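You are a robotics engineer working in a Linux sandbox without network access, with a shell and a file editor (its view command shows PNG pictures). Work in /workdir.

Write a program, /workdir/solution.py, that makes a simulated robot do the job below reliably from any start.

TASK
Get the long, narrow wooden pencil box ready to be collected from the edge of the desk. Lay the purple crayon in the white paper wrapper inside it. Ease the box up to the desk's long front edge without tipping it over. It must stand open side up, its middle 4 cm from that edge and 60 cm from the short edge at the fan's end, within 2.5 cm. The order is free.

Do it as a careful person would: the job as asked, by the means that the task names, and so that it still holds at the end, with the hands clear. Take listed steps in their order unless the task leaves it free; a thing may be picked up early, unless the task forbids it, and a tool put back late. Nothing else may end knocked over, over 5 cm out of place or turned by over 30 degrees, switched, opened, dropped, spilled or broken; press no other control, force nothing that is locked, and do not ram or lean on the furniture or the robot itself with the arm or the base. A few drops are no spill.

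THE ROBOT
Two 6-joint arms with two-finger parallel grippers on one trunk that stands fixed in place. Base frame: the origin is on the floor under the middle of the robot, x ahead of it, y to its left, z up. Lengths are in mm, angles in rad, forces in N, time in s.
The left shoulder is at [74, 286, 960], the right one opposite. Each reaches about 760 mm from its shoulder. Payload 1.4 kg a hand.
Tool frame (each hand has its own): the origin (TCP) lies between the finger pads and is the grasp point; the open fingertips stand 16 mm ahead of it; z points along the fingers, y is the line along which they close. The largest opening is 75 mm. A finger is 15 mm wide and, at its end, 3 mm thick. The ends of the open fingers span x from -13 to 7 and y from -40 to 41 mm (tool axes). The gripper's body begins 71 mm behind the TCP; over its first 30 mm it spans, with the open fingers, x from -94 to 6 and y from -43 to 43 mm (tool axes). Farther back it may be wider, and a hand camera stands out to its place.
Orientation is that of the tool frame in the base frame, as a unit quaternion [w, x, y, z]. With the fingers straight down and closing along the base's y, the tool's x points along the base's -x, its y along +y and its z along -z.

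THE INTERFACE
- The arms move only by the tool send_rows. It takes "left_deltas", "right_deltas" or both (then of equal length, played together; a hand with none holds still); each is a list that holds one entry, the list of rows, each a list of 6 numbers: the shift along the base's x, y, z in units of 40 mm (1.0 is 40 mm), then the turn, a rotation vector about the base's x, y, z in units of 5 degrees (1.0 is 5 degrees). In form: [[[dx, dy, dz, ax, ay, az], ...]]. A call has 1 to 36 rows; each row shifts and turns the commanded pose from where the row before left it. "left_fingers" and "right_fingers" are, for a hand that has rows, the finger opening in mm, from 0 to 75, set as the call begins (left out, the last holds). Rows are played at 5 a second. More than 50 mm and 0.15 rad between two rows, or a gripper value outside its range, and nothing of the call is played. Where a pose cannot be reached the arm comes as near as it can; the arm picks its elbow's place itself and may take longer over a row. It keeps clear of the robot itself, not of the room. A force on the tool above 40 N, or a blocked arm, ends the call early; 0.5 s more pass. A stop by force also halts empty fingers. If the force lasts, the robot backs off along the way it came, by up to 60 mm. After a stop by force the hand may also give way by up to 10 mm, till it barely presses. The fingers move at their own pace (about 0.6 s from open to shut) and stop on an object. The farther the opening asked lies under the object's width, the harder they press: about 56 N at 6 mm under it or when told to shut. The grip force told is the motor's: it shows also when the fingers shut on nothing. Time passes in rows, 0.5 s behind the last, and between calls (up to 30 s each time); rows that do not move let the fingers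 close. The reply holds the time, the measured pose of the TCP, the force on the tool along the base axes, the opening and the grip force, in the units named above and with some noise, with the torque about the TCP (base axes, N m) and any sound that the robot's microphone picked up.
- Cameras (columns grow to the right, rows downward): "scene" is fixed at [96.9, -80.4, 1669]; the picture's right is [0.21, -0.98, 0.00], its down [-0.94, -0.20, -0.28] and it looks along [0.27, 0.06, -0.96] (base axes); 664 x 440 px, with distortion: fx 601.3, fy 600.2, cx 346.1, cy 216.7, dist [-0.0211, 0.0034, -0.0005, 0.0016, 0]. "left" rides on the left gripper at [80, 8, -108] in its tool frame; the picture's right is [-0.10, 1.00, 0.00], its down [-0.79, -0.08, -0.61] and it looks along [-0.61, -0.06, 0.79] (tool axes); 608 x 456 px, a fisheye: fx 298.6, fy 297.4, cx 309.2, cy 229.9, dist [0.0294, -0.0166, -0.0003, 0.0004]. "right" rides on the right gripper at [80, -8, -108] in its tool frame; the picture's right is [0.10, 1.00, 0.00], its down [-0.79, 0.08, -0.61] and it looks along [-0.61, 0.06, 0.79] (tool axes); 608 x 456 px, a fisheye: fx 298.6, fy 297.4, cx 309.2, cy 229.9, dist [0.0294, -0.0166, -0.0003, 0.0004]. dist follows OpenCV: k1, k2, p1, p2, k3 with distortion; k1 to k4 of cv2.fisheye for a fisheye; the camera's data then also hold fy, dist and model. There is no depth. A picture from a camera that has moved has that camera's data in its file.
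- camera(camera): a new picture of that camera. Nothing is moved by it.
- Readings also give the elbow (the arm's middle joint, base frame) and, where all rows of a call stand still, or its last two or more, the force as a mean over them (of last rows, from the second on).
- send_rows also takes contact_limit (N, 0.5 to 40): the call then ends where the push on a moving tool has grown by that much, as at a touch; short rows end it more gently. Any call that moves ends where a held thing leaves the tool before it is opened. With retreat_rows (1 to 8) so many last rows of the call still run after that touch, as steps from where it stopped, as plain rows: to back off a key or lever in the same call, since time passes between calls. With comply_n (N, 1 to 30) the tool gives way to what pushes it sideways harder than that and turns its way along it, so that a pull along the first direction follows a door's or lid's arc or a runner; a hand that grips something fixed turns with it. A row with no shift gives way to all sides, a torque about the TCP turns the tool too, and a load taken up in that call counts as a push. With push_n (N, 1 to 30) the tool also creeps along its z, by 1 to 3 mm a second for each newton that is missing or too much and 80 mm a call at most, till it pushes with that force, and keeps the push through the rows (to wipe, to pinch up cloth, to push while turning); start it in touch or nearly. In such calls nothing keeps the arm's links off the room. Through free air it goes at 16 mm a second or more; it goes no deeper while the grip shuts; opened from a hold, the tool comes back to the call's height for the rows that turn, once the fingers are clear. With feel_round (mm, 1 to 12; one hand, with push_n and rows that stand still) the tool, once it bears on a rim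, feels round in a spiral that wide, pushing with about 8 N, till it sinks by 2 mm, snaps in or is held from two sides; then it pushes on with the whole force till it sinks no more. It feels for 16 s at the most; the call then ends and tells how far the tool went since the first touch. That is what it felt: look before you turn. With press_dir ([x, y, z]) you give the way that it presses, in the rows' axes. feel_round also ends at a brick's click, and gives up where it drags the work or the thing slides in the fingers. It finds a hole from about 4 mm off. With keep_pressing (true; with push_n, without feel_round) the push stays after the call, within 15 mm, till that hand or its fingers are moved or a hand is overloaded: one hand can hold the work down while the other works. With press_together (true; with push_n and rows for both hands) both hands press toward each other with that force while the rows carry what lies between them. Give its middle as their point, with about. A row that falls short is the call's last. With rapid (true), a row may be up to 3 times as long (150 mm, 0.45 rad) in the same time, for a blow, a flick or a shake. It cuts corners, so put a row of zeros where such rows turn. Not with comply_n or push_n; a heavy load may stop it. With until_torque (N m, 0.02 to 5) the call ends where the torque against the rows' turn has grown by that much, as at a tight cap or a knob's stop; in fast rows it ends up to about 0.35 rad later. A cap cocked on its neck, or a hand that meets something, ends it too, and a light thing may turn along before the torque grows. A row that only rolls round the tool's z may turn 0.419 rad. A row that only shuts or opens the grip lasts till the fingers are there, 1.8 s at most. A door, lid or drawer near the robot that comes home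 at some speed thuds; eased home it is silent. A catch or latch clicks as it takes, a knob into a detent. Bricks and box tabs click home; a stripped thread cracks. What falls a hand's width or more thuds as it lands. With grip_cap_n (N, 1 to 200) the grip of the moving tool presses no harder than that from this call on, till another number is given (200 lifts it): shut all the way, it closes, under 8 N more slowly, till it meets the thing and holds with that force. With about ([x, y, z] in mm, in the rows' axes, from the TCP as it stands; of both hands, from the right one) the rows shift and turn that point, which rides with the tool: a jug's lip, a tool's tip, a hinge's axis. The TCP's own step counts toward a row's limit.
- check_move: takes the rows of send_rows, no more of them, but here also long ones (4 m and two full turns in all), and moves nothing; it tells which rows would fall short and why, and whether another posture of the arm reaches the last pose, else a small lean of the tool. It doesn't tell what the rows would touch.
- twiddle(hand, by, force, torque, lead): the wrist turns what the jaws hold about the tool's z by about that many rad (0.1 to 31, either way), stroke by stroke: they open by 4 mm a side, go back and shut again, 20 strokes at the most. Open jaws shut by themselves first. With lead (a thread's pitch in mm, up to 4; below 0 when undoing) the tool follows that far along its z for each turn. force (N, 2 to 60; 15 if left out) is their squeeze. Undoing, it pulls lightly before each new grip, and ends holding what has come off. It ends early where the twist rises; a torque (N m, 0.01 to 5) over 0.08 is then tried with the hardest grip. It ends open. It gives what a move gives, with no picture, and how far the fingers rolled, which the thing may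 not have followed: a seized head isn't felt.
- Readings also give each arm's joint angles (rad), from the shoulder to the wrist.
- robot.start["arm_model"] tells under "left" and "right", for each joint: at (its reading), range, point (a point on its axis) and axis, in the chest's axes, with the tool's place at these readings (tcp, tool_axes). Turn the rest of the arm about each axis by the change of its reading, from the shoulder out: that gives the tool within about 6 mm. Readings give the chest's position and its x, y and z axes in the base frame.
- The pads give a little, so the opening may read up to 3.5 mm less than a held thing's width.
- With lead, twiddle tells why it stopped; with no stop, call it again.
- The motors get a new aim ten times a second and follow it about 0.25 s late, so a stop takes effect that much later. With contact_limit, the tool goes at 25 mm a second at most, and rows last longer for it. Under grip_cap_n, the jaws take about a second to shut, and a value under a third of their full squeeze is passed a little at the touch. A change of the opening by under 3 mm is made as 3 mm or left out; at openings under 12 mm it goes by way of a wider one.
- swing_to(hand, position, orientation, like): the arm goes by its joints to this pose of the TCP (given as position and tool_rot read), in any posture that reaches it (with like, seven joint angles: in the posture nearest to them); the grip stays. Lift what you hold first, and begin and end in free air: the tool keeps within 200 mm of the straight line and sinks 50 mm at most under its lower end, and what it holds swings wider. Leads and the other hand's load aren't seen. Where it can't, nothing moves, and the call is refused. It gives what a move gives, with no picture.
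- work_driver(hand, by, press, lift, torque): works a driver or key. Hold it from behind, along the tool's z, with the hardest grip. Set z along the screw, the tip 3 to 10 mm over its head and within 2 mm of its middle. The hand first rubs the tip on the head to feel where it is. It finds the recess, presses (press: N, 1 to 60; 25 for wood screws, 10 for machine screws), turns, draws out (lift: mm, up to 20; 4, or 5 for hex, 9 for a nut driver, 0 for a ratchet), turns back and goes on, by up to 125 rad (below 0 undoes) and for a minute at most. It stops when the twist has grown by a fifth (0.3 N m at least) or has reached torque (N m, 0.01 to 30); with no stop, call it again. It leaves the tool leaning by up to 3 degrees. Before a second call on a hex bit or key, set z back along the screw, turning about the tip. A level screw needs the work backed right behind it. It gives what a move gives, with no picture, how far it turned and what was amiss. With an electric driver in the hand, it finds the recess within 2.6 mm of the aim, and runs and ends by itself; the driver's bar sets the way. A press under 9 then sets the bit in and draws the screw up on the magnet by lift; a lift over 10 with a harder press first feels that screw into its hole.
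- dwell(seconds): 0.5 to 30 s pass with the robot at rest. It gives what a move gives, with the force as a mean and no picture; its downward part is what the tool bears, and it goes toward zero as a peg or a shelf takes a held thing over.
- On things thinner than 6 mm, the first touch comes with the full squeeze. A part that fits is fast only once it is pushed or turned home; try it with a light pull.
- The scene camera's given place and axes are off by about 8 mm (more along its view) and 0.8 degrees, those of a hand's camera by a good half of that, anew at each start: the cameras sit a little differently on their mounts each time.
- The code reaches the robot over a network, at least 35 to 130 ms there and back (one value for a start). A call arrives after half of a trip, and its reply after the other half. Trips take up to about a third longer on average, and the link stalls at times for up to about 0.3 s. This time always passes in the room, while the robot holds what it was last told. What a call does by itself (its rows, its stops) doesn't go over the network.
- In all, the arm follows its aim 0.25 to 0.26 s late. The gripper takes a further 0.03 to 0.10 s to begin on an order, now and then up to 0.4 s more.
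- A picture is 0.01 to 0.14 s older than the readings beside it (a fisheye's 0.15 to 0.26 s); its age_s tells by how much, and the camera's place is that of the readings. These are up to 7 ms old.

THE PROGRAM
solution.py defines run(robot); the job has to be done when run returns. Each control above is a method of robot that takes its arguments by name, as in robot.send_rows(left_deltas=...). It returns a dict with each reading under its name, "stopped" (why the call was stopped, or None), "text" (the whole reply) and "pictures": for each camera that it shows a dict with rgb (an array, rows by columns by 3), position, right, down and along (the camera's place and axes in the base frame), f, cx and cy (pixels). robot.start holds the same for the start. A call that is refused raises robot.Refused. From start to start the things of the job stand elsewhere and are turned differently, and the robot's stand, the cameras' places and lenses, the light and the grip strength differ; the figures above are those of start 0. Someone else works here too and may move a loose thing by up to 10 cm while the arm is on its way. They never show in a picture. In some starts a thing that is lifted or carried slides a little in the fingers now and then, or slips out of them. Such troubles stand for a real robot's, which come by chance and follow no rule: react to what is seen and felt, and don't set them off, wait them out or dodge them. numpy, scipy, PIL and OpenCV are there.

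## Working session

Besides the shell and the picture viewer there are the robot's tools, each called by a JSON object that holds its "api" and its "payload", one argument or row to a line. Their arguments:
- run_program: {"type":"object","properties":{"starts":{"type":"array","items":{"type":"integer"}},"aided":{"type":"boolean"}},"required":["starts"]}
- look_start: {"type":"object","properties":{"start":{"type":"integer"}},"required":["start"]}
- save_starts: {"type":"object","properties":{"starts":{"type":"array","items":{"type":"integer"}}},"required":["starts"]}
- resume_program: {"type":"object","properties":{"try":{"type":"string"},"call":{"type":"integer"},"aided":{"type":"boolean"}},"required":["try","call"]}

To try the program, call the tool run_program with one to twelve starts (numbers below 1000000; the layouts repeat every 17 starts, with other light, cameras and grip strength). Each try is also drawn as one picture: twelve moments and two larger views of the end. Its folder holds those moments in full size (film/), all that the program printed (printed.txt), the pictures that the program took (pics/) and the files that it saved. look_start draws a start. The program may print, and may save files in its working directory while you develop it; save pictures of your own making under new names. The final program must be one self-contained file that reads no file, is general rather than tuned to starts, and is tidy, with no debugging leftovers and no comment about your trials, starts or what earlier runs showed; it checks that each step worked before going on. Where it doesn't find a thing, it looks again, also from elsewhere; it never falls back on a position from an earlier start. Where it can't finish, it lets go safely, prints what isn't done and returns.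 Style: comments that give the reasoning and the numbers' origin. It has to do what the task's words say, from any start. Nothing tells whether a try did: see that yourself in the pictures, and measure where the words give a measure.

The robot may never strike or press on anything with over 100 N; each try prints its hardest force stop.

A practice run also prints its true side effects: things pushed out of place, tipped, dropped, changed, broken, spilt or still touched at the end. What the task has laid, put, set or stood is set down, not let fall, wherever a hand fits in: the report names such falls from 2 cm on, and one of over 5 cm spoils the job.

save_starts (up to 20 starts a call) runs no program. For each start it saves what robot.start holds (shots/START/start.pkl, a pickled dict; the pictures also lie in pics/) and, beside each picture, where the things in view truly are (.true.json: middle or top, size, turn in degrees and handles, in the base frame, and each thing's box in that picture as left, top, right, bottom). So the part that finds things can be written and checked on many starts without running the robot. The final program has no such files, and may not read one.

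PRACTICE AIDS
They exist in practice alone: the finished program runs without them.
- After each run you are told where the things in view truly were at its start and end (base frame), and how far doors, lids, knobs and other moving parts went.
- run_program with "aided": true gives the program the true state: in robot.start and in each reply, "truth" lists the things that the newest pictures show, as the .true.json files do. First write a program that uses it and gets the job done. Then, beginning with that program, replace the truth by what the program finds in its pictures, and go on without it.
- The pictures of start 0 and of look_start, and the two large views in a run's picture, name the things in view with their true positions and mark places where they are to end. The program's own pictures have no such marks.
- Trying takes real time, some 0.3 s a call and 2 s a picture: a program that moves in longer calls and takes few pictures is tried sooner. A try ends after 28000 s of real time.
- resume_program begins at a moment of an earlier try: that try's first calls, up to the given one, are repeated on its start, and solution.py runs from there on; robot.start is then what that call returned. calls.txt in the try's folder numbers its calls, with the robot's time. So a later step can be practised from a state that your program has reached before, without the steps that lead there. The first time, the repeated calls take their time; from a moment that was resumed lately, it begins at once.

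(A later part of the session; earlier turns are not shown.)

{"api": "run_program", "payload": {
  "starts": [408,409,410,411,412,413,414,415,416,417,418,419]
}}

```text
start 408: the program ran to its end; ended at 219 s after 119 calls; force stops 0; side effects: none; picture: runs/027_start408/film.png
truly, at the start (base frame, mm): crayon middle [310.0, 42.0, 764.0], turned -161.0 degrees; pencil box top [449.0, -74.0, 764.0], turned 135.0 degrees; pencil box middle [449.0, -74.0, 775.0], turned 135.0 degrees; walnut desk top [389.0, 346.0, 760.0], turned 45.0 degrees; felt board eraser middle [435.0, 209.0, 776.0], turned 53.0 degrees; notepad middle [354.0, 297.0, 764.0], turned -43.0 degrees; winding key middle [480.0, 267.0, 796.0], turned to -0.0 degrees (shut 0.0, open 1440.0); music box lid middle [530.0, 318.0, 850.0], turned to -0.0 degrees (shut 0.0, open 100.0); reading record card middle [251.0, 399.0, 760.0], turned -45.0 degrees; music box middle [530.0, 318.0, 797.0], turned 45.0 degrees; coin middle [417.0, 403.0, 761.0], turned 45.0 degrees; coin middle [463.0, 414.0, 761.0], turned 75.0 degrees
truly, at the end (base frame, mm): crayon middle [355.0, -154.0, 768.0], turned 134.0 degrees; pencil box top [369.0, -146.0, 764.0], turned 134.0 degrees; pencil box middle [369.0, -146.0, 775.0], turned 134.0 degrees; walnut desk top [389.0, 346.0, 760.0], turned 45.0 degrees; rubber stamp middle [276.0, 530.0, 799.0], turned -33.0 degrees; reading record card middle [251.0, 399.0, 760.0], turned -45.0 degrees; coloured pencil middle [153.0, 527.0, 763.0], turned -135.0 degrees; dial middle [248.0, 658.0, 808.0], turned to 0.0 degrees (shut 0.0, open 355.0); ink pad middle [392.0, 505.0, 767.0], turned 45.0 degrees; coloured pencil middle [139.0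, 577.0, 763.0], turned -127.0 degrees; coin middle [417.0, 403.0, 761.0], turned 45.0 degrees; reading timer middle [248.0, 658.0, 777.0], turned -45.0 degrees; notepad middle [354.0, 297.0, 764.0], turned -43.0 degrees; coloured pencil middle [100.0, 595.0, 763.0], turned -138.0 degrees; ink pad lid middle [445.0, 558.0, 772.0], turned to 180.0 degrees (shut 0.0, open 180.0); coin middle [463.0, 414.0, 761.0], turned 75.0 degrees
truly, parts that move: winding key turns from 0 (shut) to 1440 (open) degrees: -0 at the start, -0 to -0 on the way, -0 at the end; music box lid turns from 0 (shut) to 100 (open) degrees: -0 at the start, -0 to -0 on the way, -0 at the end; dial turns from 0 (shut) to 355 (open) degrees: 0 at the start, 0 to 0 on the way, 0 at the end; ink pad lid turns from 0 (shut) to 180 (open) degrees: 180 at the start, 180 to 180 on the way, 180 at the end
Setback: what the hand held has slipped out
Done: the crayon lies in the box, and the box stands at its place by the edge.

start 409: the program ran to its end; ended at 175 s after 99 calls; force stops 0; side effects: none; picture: runs/027_start409/film.png
truly, at the start (base frame, mm): crayon middle [354.0, 2.0, 764.0], turned 154.0 degrees; pencil box top [367.0, 97.0, 764.0], turned 135.0 degrees; pencil box middle [367.0, 97.0, 775.0], turned 135.0 degrees; walnut desk top [354.0, 382.0, 760.0], turned 45.0 degrees; felt board eraser middle [400.0, 244.0, 776.0], turned 53.0 degrees; notepad middle [318.0, 332.0, 764.0], turned -43.0 degrees; winding key middle [444.0, 303.0, 796.0], turned to -0.0 degrees (shut 0.0, open 1440.0); music box lid middle [495.0, 353.0, 850.0], turned to -0.0 degrees (shut 0.0, open 100.0); music box middle [495.0, 353.0, 797.0], turned 45.0 degrees; reading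 record card middle [216.0, 435.0, 760.0], turned -45.0 degrees; coin middle [382.0, 438.0, 761.0], turned 45.0 degrees; coin middle [428.0, 449.0, 761.0], turned 75.0 degrees; coin middle [460.0, 488.0, 761.0], turned 105.0 degrees; tumbler middle [658.0, 276.0, 806.0], turned -45.0 degrees; ink pad middle [356.0, 540.0, 767.0], turned 45.0 degrees; rubber stamp middle [241.0, 566.0, 799.0], turned -33.0 degrees
truly, at the end (base frame, mm): crayon middle [321.0, -115.0, 768.0], turned 134.0 degrees; pencil box top [336.0, -99.0, 764.0], turned 134.0 degrees; pencil box middle [336.0, -99.0, 775.0], turned 134.0 degrees; walnut desk top [354.0, 382.0, 760.0], turned 45.0 degrees; rubber stamp middle [241.0, 566.0, 799.0], turned -33.0 degrees; reading record card middle [216.0, 435.0, 760.0], turned -45.0 degrees; ink pad middle [356.0, 540.0, 767.0], turned 45.0 degrees; coin middle [382.0, 438.0, 761.0], turned 45.0 degrees; notepad middle [318.0, 332.0, 764.0], turned -43.0 degrees; coloured pencil middle [117.0, 563.0, 763.0], turned -135.0 degrees; coin middle [428.0, 449.0, 761.0], turned 75.0 degrees; ink pad lid middle [410.0, 594.0, 772.0], turned to 180.0 degrees (shut 0.0, open 180.0); music box lid middle [495.0, 353.0, 850.0], turned to -0.0 degrees (shut 0.0, open 100.0); coin middle [460.0, 488.0, 761.0], turned 105.0 degrees; reading timer middle [212.0, 693.0, 777.0], turned -45.0 degrees; winding key middle [444.0, 303.0, 796.0], turned to -0.0 degrees (shut 0.0, open 1440.0)
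truly, parts that move: winding key turns from 0 (shut) to 1440 (open) degrees: -0 at the start, -0 to -0 on the way, -0 at the end; music box lid turns from 0 (shut) to 100 (open) degrees: -0 at the start, -0 to -0 on the way, -0 at the end; dial turns from 0 (shut) to 355 (open) degrees: 0 at the start, 0 to 0 on the way, 0 at the end; ink pad lid turns from 0 (shut) to 180 (open) degrees: 180 at the start, 180 to 180 on the way, 180 at the end
Done: the crayon lies in the box, and the box stands at its place by the edge.

start 410: the program ran to its end; ended at 180 s after 102 calls; force stops 0; side effects: none; picture: runs/027_start410/film.png
truly, at the start (base frame, mm): crayon middle [551.0, 123.0, 764.0], turned 116.0 degrees; pencil box top [519.0, -52.0, 764.0], turned 90.0 degrees; pencil box middle [519.0, -52.0, 775.0], turned 90.0 degrees; walnut desk top [820.0, 220.0, 760.0], turned 0.0 degrees
truly, at the end (base frame, mm): crayon middle [488.0, -90.0, 768.0], turned 88.0 degrees; pencil box top [465.0, -122.0, 764.0], turned 88.0 degrees; pencil box middle [465.0, -122.0, 775.0], turned 88.0 degrees; walnut desk top [820.0, 220.0, 760.0], turned 0.0 degrees; chalk slate middle [580.0, -550.0, 765.0], turned 0.0 degrees
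truly, parts that move: winding key turns from 0 (shut) to 1440 (open) degrees: -0 at the start, -0 to -0 on the way, -0 at the end; music box lid turns from 0 (shut) to 100 (open) degrees: -0 at the start, -0 to -0 on the way, -0 at the end
Done: the crayon lies in the box, and the box stands at its place by the edge.

start 411: the program ran to its end; ended at 173 s after 99 calls; force stops 0; side effects: none; picture: runs/027_start411/film.png
truly, at the start (base frame, mm): crayon middle [281.0, 124.0, 764.0], turned 1.0 degrees; pencil box top [498.0, 21.0, 764.0], turned 135.0 degrees; pencil box middle [498.0, 21.0, 775.0], turned 135.0 degrees; walnut desk top [424.0, 382.0, 760.0], turned 45.0 degrees; felt board eraser middle [470.0, 244.0, 776.0], turned 53.0 degrees; notepad middle [389.0, 332.0, 764.0], turned -43.0 degrees; winding key middle [515.0, 303.0, 796.0], turned to -0.0 degrees (shut 0.0, open 1440.0); music box lid middle [565.0, 353.0, 850.0], turned to -0.0 degrees (shut 0.0, open 100.0); reading record card middle [286.0, 435.0, 760.0], turned -45.0 degrees; music box middle [566.0, 353.0, 797.0], turned 45.0 degrees; coin middle [453.0, 438.0, 761.0], turned 45.0 degrees; coin middle [499.0, 449.0, 761.0], turned 75.0 degrees
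truly, at the end (base frame, mm): crayon middle [379.0, -93.0, 768.0], turned -46.0 degrees; pencil box top [409.0, -102.0, 764.0], turned 134.0 degrees; pencil box middle [409.0, -102.0, 775.0], turned 134.0 degrees; walnut desk top [424.0, 382.0, 760.0], turned 45.0 degrees; rubber stamp middle [311.0, 566.0, 799.0], turned -33.0 degrees; reading record card middle [286.0, 435.0, 760.0], turned -45.0 degrees; coloured pencil middle [174.0, 612.0, 763.0], turned -127.0 degrees; ink pad middle [427.0, 540.0, 767.0], turned 45.0 degrees; coloured pencil middle [135.0, 630.0, 763.0], turned -138.0 degrees; notepad middle [389.0, 332.0, 764.0], turned -43.0 degrees; coin middle [453.0, 438.0, 761.0], turned 45.0 degrees; ink pad lid middle [481.0, 594.0, 772.0], turned to 180.0 degrees (shut 0.0, open 180.0); coin middle [499.0, 449.0, 761.0], turned 75.0 degrees; coin middle [530.0, 488.0, 761.0], turned 105.0 degrees; music box lid middle [565.0, 353.0, 850.0], turned to -0.0 degrees (shut 0.0, open 100.0); winding key middle [515.0, 303.0, 796.0], turned to -0.0 degrees (shut 0.0, open 1440.0)
truly, parts that move: winding key turns from 0 (shut) to 1440 (open) degrees: -0 at the start, -0 to -0 on the way, -0 at the end; music box lid turns from 0 (shut) to 100 (open) degrees: -0 at the start, -0 to -0 on the way, -0 at the end; dial turns from 0 (shut) to 355 (open) degrees: 0 at the start, 0 to 0 on the way, 0 at the end; ink pad lid turns from 0 (shut) to 180 (open) degrees: 180 at the start, 180 to 180 on the way, 180 at the end
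Done: the crayon lies in the box, and the box stands at its place by the edge.

start 412: the program ran to its end; ended at 196 s after 108 calls; force stops 0; side effects: none; picture: runs/027_start412/film.png
truly, at the start (base frame, mm): crayon middle [279.0, 260.0, 764.0], turned 4.0 degrees; pencil box top [372.0, 93.0, 764.0], turned 135.0 degrees; pencil box middle [372.0, 93.0, 775.0], turned 135.0 degrees; walnut desk top [389.0, 417.0, 760.0], turned 45.0 degrees; felt board eraser middle [435.0, 279.0, 776.0], turned 53.0 degrees; notepad middle [354.0, 368.0, 764.0], turned -43.0 degrees; winding key middle [480.0, 338.0, 796.0], turned to -0.0 degrees (shut 0.0, open 1440.0); music box lid middle [530.0, 388.0, 850.0], turned to -0.0 degrees (shut 0.0, open 100.0); reading record card middle [251.0, 470.0, 760.0], turned -45.0 degrees; music box middle [530.0, 389.0, 797.0], turned 45.0 degrees; coin middle [417.0, 474.0, 761.0], turned 45.0 degrees; coin middle [463.0, 484.0, 761.0], turned 75.0 degrees; coin middle [495.0, 523.0, 761.0], turned 105.0 degrees; ink pad middle [392.0, 576.0, 767.0], turned 45.0 degrees; rubber stamp middle [276.0, 601.0, 799.0], turned -33.0 degrees; tumbler middle [693.0, 311.0, 806.0], turned -45.0 degrees
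truly, at the end (base frame, mm): crayon middle [344.0, -65.0, 768.0], turned -47.0 degrees; pencil box top [377.0, -75.0, 764.0], turned 134.0 degrees; pencil box middle [377.0, -75.0, 775.0], turned 134.0 degrees; walnut desk top [389.0, 417.0, 760.0], turned 45.0 degrees; reading record card middle [251.0, 470.0, 760.0], turned -45.0 degrees; notepad middle [354.0, 368.0, 764.0], turned -43.0 degrees; coloured pencil middle [153.0, 598.0, 763.0], turned -135.0 degrees; coin middle [417.0, 474.0, 761.0], turned 45.0 degrees; ink pad middle [392.0, 576.0, 767.0], turned 45.0 degrees; dial middle [247.0, 728.0, 808.0], turned to 0.0 degrees (shut 0.0, open 355.0); coin middle [463.0, 484.0, 761.0], turned 75.0 degrees; music box lid middle [530.0, 388.0, 850.0], turned to -0.0 degrees (shut 0.0, open 100.0); winding key middle [480.0, 338.0, 796.0], turned to -0.0 degrees (shut 0.0, open 1440.0); ink pad lid middle [445.0, 629.0, 772.0], turned to 180.0 degrees (shut 0.0, open 180.0); coin middle [495.0, 523.0, 761.0], turned 105.0 degrees; felt board eraser middle [435.0, 279.0, 776.0], turned 53.0 degrees
truly, parts that move: winding key turns from 0 (shut) to 1440 (open) degrees: -0 at the start, -0 to -0 on the way, -0 at the end; music box lid turns from 0 (shut) to 100 (open) degrees: -0 at the start, -0 to -0 on the way, -0 at the end; dial turns from 0 (shut) to 355 (open) degrees: 0 at the start, 0 to 0 on the way, 0 at the end; ink pad lid turns from 0 (shut) to 180 (open) degrees: 180 at the start, 180 to 180 on the way, 180 at the end
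Setback: a thing is no longer where it was
Done: the crayon lies in the box, and the box stands at its place by the edge.

start 413: the program ran to its end; ended at 194 s after 122 calls; force stops 0; side effects: none; picture: runs/027_start413/film.png
truly, at the start (base frame, mm): crayon middle [192.0, 182.0, 764.0], turned 125.0 degrees; pencil box top [356.0, 47.0, 764.0], turned 135.0 degrees; pencil box middle [356.0, 47.0, 775.0], turned 135.0 degrees; walnut desk top [318.0, 417.0, 760.0], turned 45.0 degrees; felt board eraser middle [364.0, 279.0, 776.0], turned 53.0 degrees; winding key middle [409.0, 338.0, 796.0], turned to -0.0 degrees (shut 0.0, open 1440.0); notepad middle [283.0, 368.0, 764.0], turned -43.0 degrees; music box lid middle [459.0, 388.0, 850.0], turned to -0.0 degrees (shut 0.0, open 100.0); music box middle [460.0, 389.0, 797.0], turned 45.0 degrees; coin middle [346.0, 474.0, 761.0], turned 45.0 degrees; reading record card middle [180.0, 470.0, 760.0], turned -45.0 degrees; coin middle [392.0, 484.0, 761.0], turned 75.0 degrees; tumbler middle [622.0, 311.0, 806.0], turned -45.0 degrees; coin middle [424.0, 523.0, 761.0], turned 105.0 degrees
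truly, at the end (base frame, mm): crayon middle [281.0, -81.0, 768.0], turned 135.0 degrees; pencil box top [307.0, -76.0, 764.0], turned 135.0 degrees; pencil box middle [307.0, -76.0, 775.0], turned 135.0 degrees; walnut desk top [318.0, 417.0, 760.0], turned 45.0 degrees; reading record card middle [180.0, 470.0, 760.0], turned -45.0 degrees; rubber stamp middle [205.0, 601.0, 799.0], turned -33.0 degrees; coin middle [346.0, 474.0, 761.0], turned 45.0 degrees; notepad middle [283.0, 368.0, 764.0], turned -43.0 degrees; music box lid middle [459.0, 388.0, 850.0], turned to -0.0 degrees (shut 0.0, open 100.0); ink pad middle [321.0, 576.0, 767.0], turned 45.0 degrees; coin middle [392.0, 484.0, 761.0], turned 75.0 degrees; winding key middle [409.0, 338.0, 796.0], turned to -0.0 degrees (shut 0.0, open 1440.0); coin middle [424.0, 523.0, 761.0], turned 105.0 degrees; ink pad lid middle [374.0, 629.0, 772.0], turned to 180.0 degrees (shut 0.0, open 180.0); music box middle [460.0, 389.0, 797.0], turned 45.0 degrees; felt board eraser middle [364.0, 279.0, 776.0], turned 53.0 degrees
truly, parts that move: winding key turns from 0 (shut) to 1440 (open) degrees: -0 at the start, -0 to -0 on the way, -0 at the end; music box lid turns from 0 (shut) to 100 (open) degrees: -0 at the start, -0 to -0 on the way, -0 at the end; ink pad lid turns from 0 (shut) to 180 (open) degrees: 180 at the start, 180 to 180 on the way, 180 at the end
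Done: the crayon lies in the box, and the box stands at its place by the edge.

start 414: the program ran to its end; ended at 172 s after 100 calls; force stops 0; side effects: none; picture: runs/027_start414/film.png
truly, at the start (base frame, mm): crayon middle [318.0, 194.0, 764.0], turned 76.0 degrees; pencil box top [398.0, -53.0, 764.0], turned 135.0 degrees; pencil box middle [398.0, -53.0, 775.0], turned 135.0 degrees; walnut desk top [389.0, 346.0, 760.0], turned 45.0 degrees; felt board eraser middle [435.0, 209.0, 776.0], turned 53.0 degrees; notepad middle [354.0, 297.0, 764.0], turned -43.0 degrees; winding key middle [480.0, 267.0, 796.0], turned to -0.0 degrees (shut 0.0, open 1440.0); music box lid middle [530.0, 318.0, 850.0], turned to -0.0 degrees (shut 0.0, open 100.0); reading record card middle [251.0, 399.0, 760.0], turned -45.0 degrees; music box middle [530.0, 318.0, 797.0], turned 45.0 degrees; coin middle [417.0, 403.0, 761.0], turned 45.0 degrees
truly, at the end (base frame, mm): crayon middle [356.0, -123.0, 768.0], turned -46.0 degrees; pencil box top [366.0, -144.0, 764.0], turned 135.0 degrees; pencil box middle [366.0, -144.0, 775.0], turned 135.0 degrees; walnut desk top [389.0, 346.0, 760.0], turned 45.0 degrees; rubber stamp middle [276.0, 530.0, 799.0], turned -33.0 degrees; reading record card middle [251.0, 399.0, 760.0], turned -45.0 degrees; coloured pencil middle [153.0, 527.0, 763.0], turned -135.0 degrees; dial middle [248.0, 658.0, 808.0], turned to 0.0 degrees (shut 0.0, open 355.0); ink pad middle [392.0, 505.0, 767.0], turned 45.0 degrees; coloured pencil middle [139.0, 577.0, 763.0], turned -127.0 degrees; reading timer middle [248.0, 658.0, 777.0], turned -45.0 degrees; coin middle [417.0, 403.0, 761.0], turned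 45.0 degrees; ink pad lid middle [445.0, 558.0, 772.0], turned to 180.0 degrees (shut 0.0, open 180.0); notepad middle [354.0, 297.0, 764.0], turned -43.0 degrees; coin middle [463.0, 414.0, 761.0], turned 75.0 degrees; music box lid middle [530.0, 318.0, 850.0], turned to -0.0 degrees (shut 0.0, open 100.0)
truly, parts that move: winding key turns from 0 (shut) to 1440 (open) degrees: -0 at the start, -0 to -0 on the way, -0 at the end; music box lid turns from 0 (shut) to 100 (open) degrees: -0 at the start, -0 to -0 on the way, -0 at the end; dial turns from 0 (shut) to 355 (open) degrees: 0 at the start, 0 to 0 on the way, 0 at the end; ink pad lid turns from 0 (shut) to 180 (open) degrees: 180 at the start, 180 to 180 on the way, 180 at the end
Done: the crayon lies in the box, and the box stands at its place by the edge.

start 415: the program ran to its end; ended at 205 s after 121 calls; force stops 0; side effects: none; picture: runs/027_start415/film.png
truly, at the start (base frame, mm): crayon middle [312.0, 194.0, 764.0], turned 90.0 degrees; pencil box top [420.0, 45.0, 764.0], turned 135.0 degrees; pencil box middle [420.0, 45.0, 775.0], turned 135.0 degrees; walnut desk top [318.0, 417.0, 760.0], turned 45.0 degrees; felt board eraser middle [364.0, 279.0, 776.0], turned 53.0 degrees; winding key middle [409.0, 338.0, 796.0], turned to -0.0 degrees (shut 0.0, open 1440.0); notepad middle [283.0, 368.0, 764.0], turned -43.0 degrees; music box lid middle [459.0, 388.0, 850.0], turned to -0.0 degrees (shut 0.0, open 100.0); music box middle [460.0, 389.0, 797.0], turned 45.0 degrees; coin middle [347.0, 474.0, 761.0], turned 45.0 degrees; reading record card middle [180.0, 470.0, 760.0], turned -45.0 degrees; coin middle [393.0, 484.0, 761.0], turned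 75.0 degrees; tumbler middle [622.0, 311.0, 806.0], turned -45.0 degrees; coin middle [424.0, 523.0, 761.0], turned 105.0 degrees
truly, at the end (base frame, mm): crayon middle [271.0, -71.0, 768.0], turned 133.0 degrees; pencil box top [305.0, -75.0, 764.0], turned 133.0 degrees; pencil box middle [305.0, -75.0, 775.0], turned 133.0 degrees; walnut desk top [318.0, 417.0, 760.0], turned 45.0 degrees; reading record card middle [180.0, 470.0, 760.0], turned -45.0 degrees; coin middle [347.0, 474.0, 761.0], turned 45.0 degrees; notepad middle [283.0, 368.0, 764.0], turned -43.0 degrees; ink pad middle [321.0, 576.0, 767.0], turned 45.0 degrees; music box lid middle [459.0, 388.0, 850.0], turned to -0.0 degrees (shut 0.0, open 100.0); coin middle [393.0, 484.0, 761.0], turned 75.0 degrees; winding key middle [409.0, 338.0, 796.0], turned to -0.0 degrees (shut 0.0, open 1440.0); coin middle [424.0, 523.0, 761.0], turned 105.0 degrees; music box middle [460.0, 389.0, 797.0], turned 45.0 degrees; felt board eraser middle [364.0, 279.0, 776.0], turned 53.0 degrees; money box lid middle [499.0, 626.0, 843.0], turned to -0.0 degrees (shut 0.0, open 110.0); money box middle [502.0, 629.0, 800.0], turned 45.0 degrees
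truly, parts that move: winding key turns from 0 (shut) to 1440 (open) degrees: -0 at the start, -0 to -0 on the way, -0 at the end; music box lid turns from 0 (shut) to 100 (open) degrees: -0 at the start, -0 to -0 on the way, -0 at the end; ink pad lid turns from 0 (shut) to 180 (open) degrees: 180 at the start, 180 to 180 on the way, 180 at the end; money box lid turns from 0 (shut) to 110 (open) degrees: -0 at the start, -0 to -0 on the way, -0 at the end
Done: the crayon lies in the box, and the box stands at its place by the edge.

start 416: the program ran to its end; ended at 156 s after 90 calls; force stops 0; side effects: none; picture: runs/027_start416/film.png
truly, at the start (base frame, mm): crayon middle [314.0, 226.0, 764.0], turned 160.0 degrees; pencil box top [419.0, -55.0, 764.0], turned 135.0 degrees; pencil box middle [419.0, -55.0, 775.0], turned 135.0 degrees; walnut desk top [389.0, 346.0, 760.0], turned 45.0 degrees; felt board eraser middle [435.0, 209.0, 776.0], turned 53.0 degrees; notepad middle [354.0, 297.0, 764.0], turned -43.0 degrees; winding key middle [480.0, 267.0, 796.0], turned to -0.0 degrees (shut 0.0, open 1440.0); music box lid middle [530.0, 318.0, 850.0], turned to -0.0 degrees (shut 0.0, open 100.0); reading record card middle [251.0, 399.0, 760.0], turned -45.0 degrees; music box middle [530.0, 318.0, 797.0], turned 45.0 degrees; coin middle [417.0, 403.0, 761.0], turned 45.0 degrees; coin middle [463.0, 414.0, 761.0], turned 75.0 degrees
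truly, at the end (base frame, mm): crayon middle [335.0, -139.0, 768.0], turned 133.0 degrees; pencil box top [373.0, -148.0, 764.0], turned 133.0 degrees; pencil box middle [373.0, -148.0, 775.0], turned 133.0 degrees; walnut desk top [389.0, 346.0, 760.0], turned 45.0 degrees; rubber stamp middle [276.0, 530.0, 799.0], turned -33.0 degrees; reading record card middle [251.0, 399.0, 760.0], turned -45.0 degrees; ink pad middle [392.0, 505.0, 767.0], turned 45.0 degrees; coin middle [417.0, 403.0, 761.0], turned 45.0 degrees; notepad middle [354.0, 297.0, 764.0], turned -43.0 degrees; ink pad lid middle [445.0, 558.0, 772.0], turned to 180.0 degrees (shut 0.0, open 180.0); coin middle [463.0, 414.0, 761.0], turned 75.0 degrees; music box lid middle [530.0, 318.0, 850.0], turned to -0.0 degrees (shut 0.0, open 100.0); sponge middle [347.0, 728.0, 776.0]; winding key middle [480.0, 267.0, 796.0], turned to -0.0 degrees (shut 0.0, open 1440.0); money box lid middle [569.0, 555.0, 843.0], turned to -0.0 degrees (shut 0.0, open 110.0); coloured pencil middle [481.0, 694.0, 828.0], turned 134.0 degrees
truly, parts that move: winding key turns from 0 (shut) to 1440 (open) degrees: -0 at the start, -0 to -0 on the way, -0 at the end; music box lid turns from 0 (shut) to 100 (open) degrees: -0 at the start, -0 to -0 on the way, -0 at the end; dial turns from 0 (shut) to 355 (open) degrees: 0 at the start, 0 to 0 on the way, 0 at the end; ink pad lid turns from 0 (shut) to 180 (open) degrees: 180 at the start, 180 to 180 on the way, 180 at the end; money box lid turns from 0 (shut) to 110 (open) degrees: -0 at the start, -0 to -0 on the way, -0 at the end
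Done: the crayon lies in the box, and the box stands at its place by the edge.

start 417: the program ran to its end; ended at 166 s after 96 calls; force stops 0; side effects: none; picture: runs/027_start417/film.png
truly, at the start (base frame, mm): crayon middle [370.0, 148.0, 764.0], turned 120.0 degrees; pencil box top [448.0, -43.0, 764.0], turned 135.0 degrees; pencil box middle [448.0, -43.0, 775.0], turned 135.0 degrees; walnut desk top [389.0, 346.0, 760.0], turned 45.0 degrees; felt board eraser middle [435.0, 209.0, 776.0], turned 53.0 degrees; notepad middle [354.0, 297.0, 764.0], turned -43.0 degrees; winding key middle [480.0, 267.0, 796.0], turned to -0.0 degrees (shut 0.0, open 1440.0); music box lid middle [530.0, 318.0, 850.0], turned to -0.0 degrees (shut 0.0, open 100.0); music box middle [530.0, 318.0, 797.0], turned 45.0 degrees; reading record card middle [251.0, 399.0, 760.0], turned -45.0 degrees; coin middle [417.0, 403.0, 761.0], turned 45.0 degrees; coin middle [463.0, 414.0, 761.0], turned 75.0 degrees; coin middle [495.0, 452.0, 761.0], turned 105.0 degrees; ink pad middle [392.0, 505.0, 767.0], turned 45.0 degrees; rubber stamp middle [276.0, 530.0, 799.0], turned -33.0 degrees; tumbler middle [693.0, 240.0, 806.0], turned -45.0 degrees
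truly, at the end (base frame, mm): crayon middle [359.0, -117.0, 768.0], turned 134.0 degrees; pencil box top [370.0, -141.0, 764.0], turned 134.0 degrees; pencil box middle [370.0, -141.0, 775.0], turned 134.0 degrees; walnut desk top [389.0, 346.0, 760.0], turned 45.0 degrees; rubber stamp middle [276.0, 530.0, 799.0], turned -33.0 degrees; reading record card middle [251.0, 399.0, 760.0], turned -45.0 degrees; coloured pencil middle [153.0, 527.0, 763.0], turned -135.0 degrees; dial middle [248.0, 658.0, 808.0], turned to 0.0 degrees (shut 0.0, open 355.0); ink pad middle [392.0, 505.0, 767.0], turned 45.0 degrees; coloured pencil middle [139.0, 577.0, 763.0], turned -127.0 degrees; reading timer middle [248.0, 658.0, 777.0], turned -45.0 degrees; coin middle [417.0, 403.0, 761.0], turned 45.0 degrees; coloured pencil middle [100.0, 595.0, 763.0], turned -138.0 degrees; ink pad lid middle [445.0, 558.0, 772.0], turned to 180.0 degrees (shut 0.0, open 180.0); notepad middle [354.0, 297.0, 764.0], turned -43.0 degrees; coin middle [463.0, 414.0, 761.0], turned 75.0 degrees
truly, parts that move: winding key turns from 0 (shut) to 1440 (open) degrees: -0 at the start, -0 to -0 on the way, -0 at the end; music box lid turns from 0 (shut) to 100 (open) degrees: -0 at the start, -0 to -0 on the way, -0 at the end; dial turns from 0 (shut) to 355 (open) degrees: 0 at the start, 0 to 0 on the way, 0 at the end; ink pad lid turns from 0 (shut) to 180 (open) degrees: 180 at the start, 180 to 180 on the way, 180 at the end
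Done: the crayon lies in the box, and the box stands at its place by the edge.

start 418: the program ran to its end; ended at 165 s after 90 calls; force stops 0; side effects: none; picture: runs/027_start418/film.png
truly, at the start (base frame, mm): crayon middle [386.0, 34.0, 764.0], turned 132.0 degrees; pencil box top [301.0, 35.0, 764.0], turned 135.0 degrees; pencil box middle [301.0, 35.0, 775.0], turned 135.0 degrees; walnut desk top [354.0, 382.0, 760.0], turned 45.0 degrees; felt board eraser middle [400.0, 244.0, 776.0], turned 53.0 degrees; winding key middle [444.0, 303.0, 796.0], turned to -0.0 degrees (shut 0.0, open 1440.0); notepad middle [318.0, 332.0, 764.0], turned -43.0 degrees; music box lid middle [495.0, 353.0, 850.0], turned to -0.0 degrees (shut 0.0, open 100.0); music box middle [495.0, 353.0, 797.0], turned 45.0 degrees; coin middle [382.0, 438.0, 761.0], turned 45.0 degrees; reading record card middle [216.0, 435.0, 760.0], turned -45.0 degrees; coin middle [428.0, 449.0, 761.0], turned 75.0 degrees; tumbler middle [658.0, 276.0, 806.0], turned -45.0 degrees; coin middle [460.0, 488.0, 761.0], turned 105.0 degrees
truly, at the end (base frame, mm): crayon middle [309.0, -80.0, 768.0], turned 135.0 degrees; pencil box top [338.0, -109.0, 764.0], turned 135.0 degrees; pencil box middle [338.0, -109.0, 775.0], turned 135.0 degrees; walnut desk top [354.0, 382.0, 760.0], turned 45.0 degrees; reading record card middle [216.0, 435.0, 760.0], turned -45.0 degrees; ink pad middle [356.0, 540.0, 767.0], turned 45.0 degrees; coin middle [382.0, 438.0, 761.0], turned 45.0 degrees; notepad middle [318.0, 332.0, 764.0], turned -43.0 degrees; coin middle [428.0, 449.0, 761.0], turned 75.0 degrees; ink pad lid middle [410.0, 594.0, 772.0], turned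 to 180.0 degrees (shut 0.0, open 180.0); music box lid middle [495.0, 353.0, 850.0], turned to -0.0 degrees (shut 0.0, open 100.0); winding key middle [444.0, 303.0, 796.0], turned to -0.0 degrees (shut 0.0, open 1440.0); money box lid middle [534.0, 590.0, 843.0], turned to -0.0 degrees (shut 0.0, open 110.0); music box middle [495.0, 353.0, 797.0], turned 45.0 degrees; felt board eraser middle [400.0, 244.0, 776.0], turned 53.0 degrees; money box middle [538.0, 594.0, 800.0], turned 45.0 degrees
truly, parts that move: winding key turns from 0 (shut) to 1440 (open) degrees: -0 at the start, -0 to -0 on the way, -0 at the end; music box lid turns from 0 (shut) to 100 (open) degrees: -0 at the start, -0 to -0 on the way, -0 at the end; ink pad lid turns from 0 (shut) to 180 (open) degrees: 180 at the start, 180 to 180 on the way, 180 at the end; money box lid turns from 0 (shut) to 110 (open) degrees: -0 at the start, -0 to -0 on the way, -0 at the end; dial turns from 0 (shut) to 355 (open) degrees: 0 at the start, 0 to 0 on the way, 0 at the end
Done: the crayon lies in the box, and the box stands at its place by the edge.

start 419: the program ran to its end; ended at 198 s after 118 calls; force stops 0; side effects: none; picture: runs/027_start419/film.png
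truly, at the start (base frame, mm): crayon middle [313.0, 71.0, 764.0], turned -103.0 degrees; pencil box top [460.0, 20.0, 764.0], turned 135.0 degrees; pencil box middle [460.0, 20.0, 775.0], turned 135.0 degrees; walnut desk top [424.0, 382.0, 760.0], turned 45.0 degrees; felt board eraser middle [470.0, 244.0, 776.0], turned 53.0 degrees; notepad middle [389.0, 332.0, 764.0], turned -43.0 degrees; winding key middle [515.0, 303.0, 796.0], turned to -0.0 degrees (shut 0.0, open 1440.0); reading record card middle [286.0, 435.0, 760.0], turned -45.0 degrees; music box lid middle [565.0, 353.0, 850.0], turned to -0.0 degrees (shut 0.0, open 100.0)
truly, at the end (base frame, mm): crayon middle [378.0, -109.0, 768.0], turned -47.0 degrees; pencil box top [405.0, -107.0, 764.0], turned 134.0 degrees; pencil box middle [405.0, -107.0, 775.0], turned 134.0 degrees; walnut desk top [424.0, 382.0, 760.0], turned 45.0 degrees; reading record card middle [286.0, 435.0, 760.0], turned -45.0 degrees; ink pad middle [427.0, 540.0, 767.0], turned 45.0 degrees; notepad middle [389.0, 332.0, 764.0], turned -43.0 degrees; coin middle [453.0, 438.0, 761.0], turned 45.0 degrees; coin middle [499.0, 449.0, 761.0], turned 75.0 degrees; ink pad lid middle [481.0, 594.0, 772.0], turned to 180.0 degrees (shut 0.0, open 180.0); music box lid middle [565.0, 353.0, 850.0], turned to -0.0 degrees (shut 0.0, open 100.0); winding key middle [515.0, 303.0, 796.0], turned to -0.0 degrees (shut 0.0, open 1440.0); felt board eraser middle [470.0, 244.0, 776.0], turned 53.0 degrees; music box middle [566.0, 353.0, 797.0], turned 45.0 degrees; money box lid middle [605.0, 590.0, 843.0], turned to -0.0 degrees (shut 0.0, open 110.0); coloured pencil middle [516.0, 730.0, 828.0], turned 134.0 degrees
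truly, parts that move: winding key turns from 0 (shut) to 1440 (open) degrees: -0 at the start, -0 to -0 on the way, -0 at the end; music box lid turns from 0 (shut) to 100 (open) degrees: -0 at the start, -0 to -0 on the way, -0 at the end; dial turns from 0 (shut) to 355 (open) degrees: 0 at the start, 0 to 0 on the way, 0 at the end; ink pad lid turns from 0 (shut) to 180 (open) degrees: 180 at the start, 180 to 180 on the way, 180 at the end; sharpener crank turns from 0 (shut) to 360 (open) degrees: 0 at the start, 0 to 0 on the way, 0 at the end; money box lid turns from 0 (shut) to 110 (open) degrees: -0 at the start, -0 to -0 on the way, -0 at the end
Done: the crayon lies in the box, and the box stands at its place by the edge.
```

```bash
cd /workdir && cmp solution.py dev/main.py && echo same && cat runs/027_start408/printed.txt && cat runs/027_start408/calls.txt | cut -c1-200 | head -130
```

```text
same
Setback: what the hand held has slipped out
Done: the crayon lies in the box, and the box stands at its place by the edge.
1 3.8 s send_rows
2 7.0 s send_rows
3 7.3 s camera
4 14.3 s send_rows
5 14.4 s camera
6 20.8 s send_rows
7 20.9 s camera
8 27.7 s send_rows
9 27.8 s camera
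10 34.7 s send_rows
11 34.8 s camera
12 42.0 s send_rows
13 42.1 s camera
14 47.0 s check_move
15 51.9 s send_rows
16 52.0 s camera
17 57.0 s send_rows
18 58.1 s send_rows
19 59.3 s send_rows
20 59.4 s camera
21 62.7 s send_rows
22 63.7 s send_rows
23 64.7 s send_rows
24 65.7 s send_rows
25 66.8 s send_rows
26 67.8 s send_rows
27 69.8 s send_rows
28 72.2 s send_rows
29 74.3 s send_rows
30 76.5 s send_rows
31 77.5 s send_rows
32 79.0 s send_rows
33 80.8 s send_rows
34 82.0 s send_rows
35 83.2 s send_rows
36 84.5 s send_rows
37 85.5 s send_rows
38 86.7 s send_rows
39 87.7 s send_rows
40 89.2 s send_rows
41 90.6 s send_rows
42 95.2 s send_rows
43 95.4 s camera
44 100.2 s check_move
45 104.8 s send_rows
46 105.0 s camera
47 112.7 s send_rows
48 113.7 s send_rows
49 114.9 s send_rows
50 115.0 s camera
51 118.2 s send_rows
52 119.4 s send_rows
53 120.5 s send_rows
54 121.5 s send_rows
55 122.5 s send_rows
56 123.7 s send_rows
57 125.8 s send_rows
58 128.2 s send_rows
59 130.2 s send_rows
60 132.6 s send_rows
61 133.7 s send_rows
62 135.1 s send_rows
63 136.9 s send_rows
64 138.1 s send_rows
65 139.3 s send_rows
66 140.4 s send_rows
67 141.4 s send_rows
68 142.4 s send_rows
69 143.4 s send_rows
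70 144.5 s send_rows
71 145.5 s send_rows
72 145.6 s camera
73 148.2 s send_rows
74 149.2 s send_rows
75 150.3 s send_rows
76 150.4 s camera
77 153.0 s send_rows
78 154.2 s send_rows
79 155.5 s send_rows
80 156.7 s send_rows
81 157.7 s send_rows
82 159.8 s send_rows
83 161.8 s send_rows
84 162.8 s send_rows
85 164.2 s send_rows
86 165.9 s send_rows
87 167.1 s send_rows
88 168.1 s send_rows
89 169.5 s send_rows
90 173.8 s send_rows
91 173.9 s camera
92 178.4 s check_move
93 182.7 s send_rows
94 182.8 s camera
95 186.0 s send_rows
96 187.2 s send_rows
97 187.3 s camera
98 190.0 s send_rows
99 191.2 s send_rows
100 192.3 s send_rows
101 193.3 s send_rows
102 194.3 s send_rows
103 197.2 s send_rows
104 198.2 s send_rows
105 199.4 s send_rows
106 200.4 s send_rows
107 201.4 s send_rows
108 202.5 s send_rows
109 203.5 s send_rows
110 205.5 s send_rows
111 207.6 s send_rows
112 208.6 s send_rows
113 210.0 s send_rows
114 211.4 s send_rows
115 212.5 s send_rows
116 213.5 s send_rows
117 214.9 s send_rows
118 218.6 s send_rows
119 218.7 s camera
```

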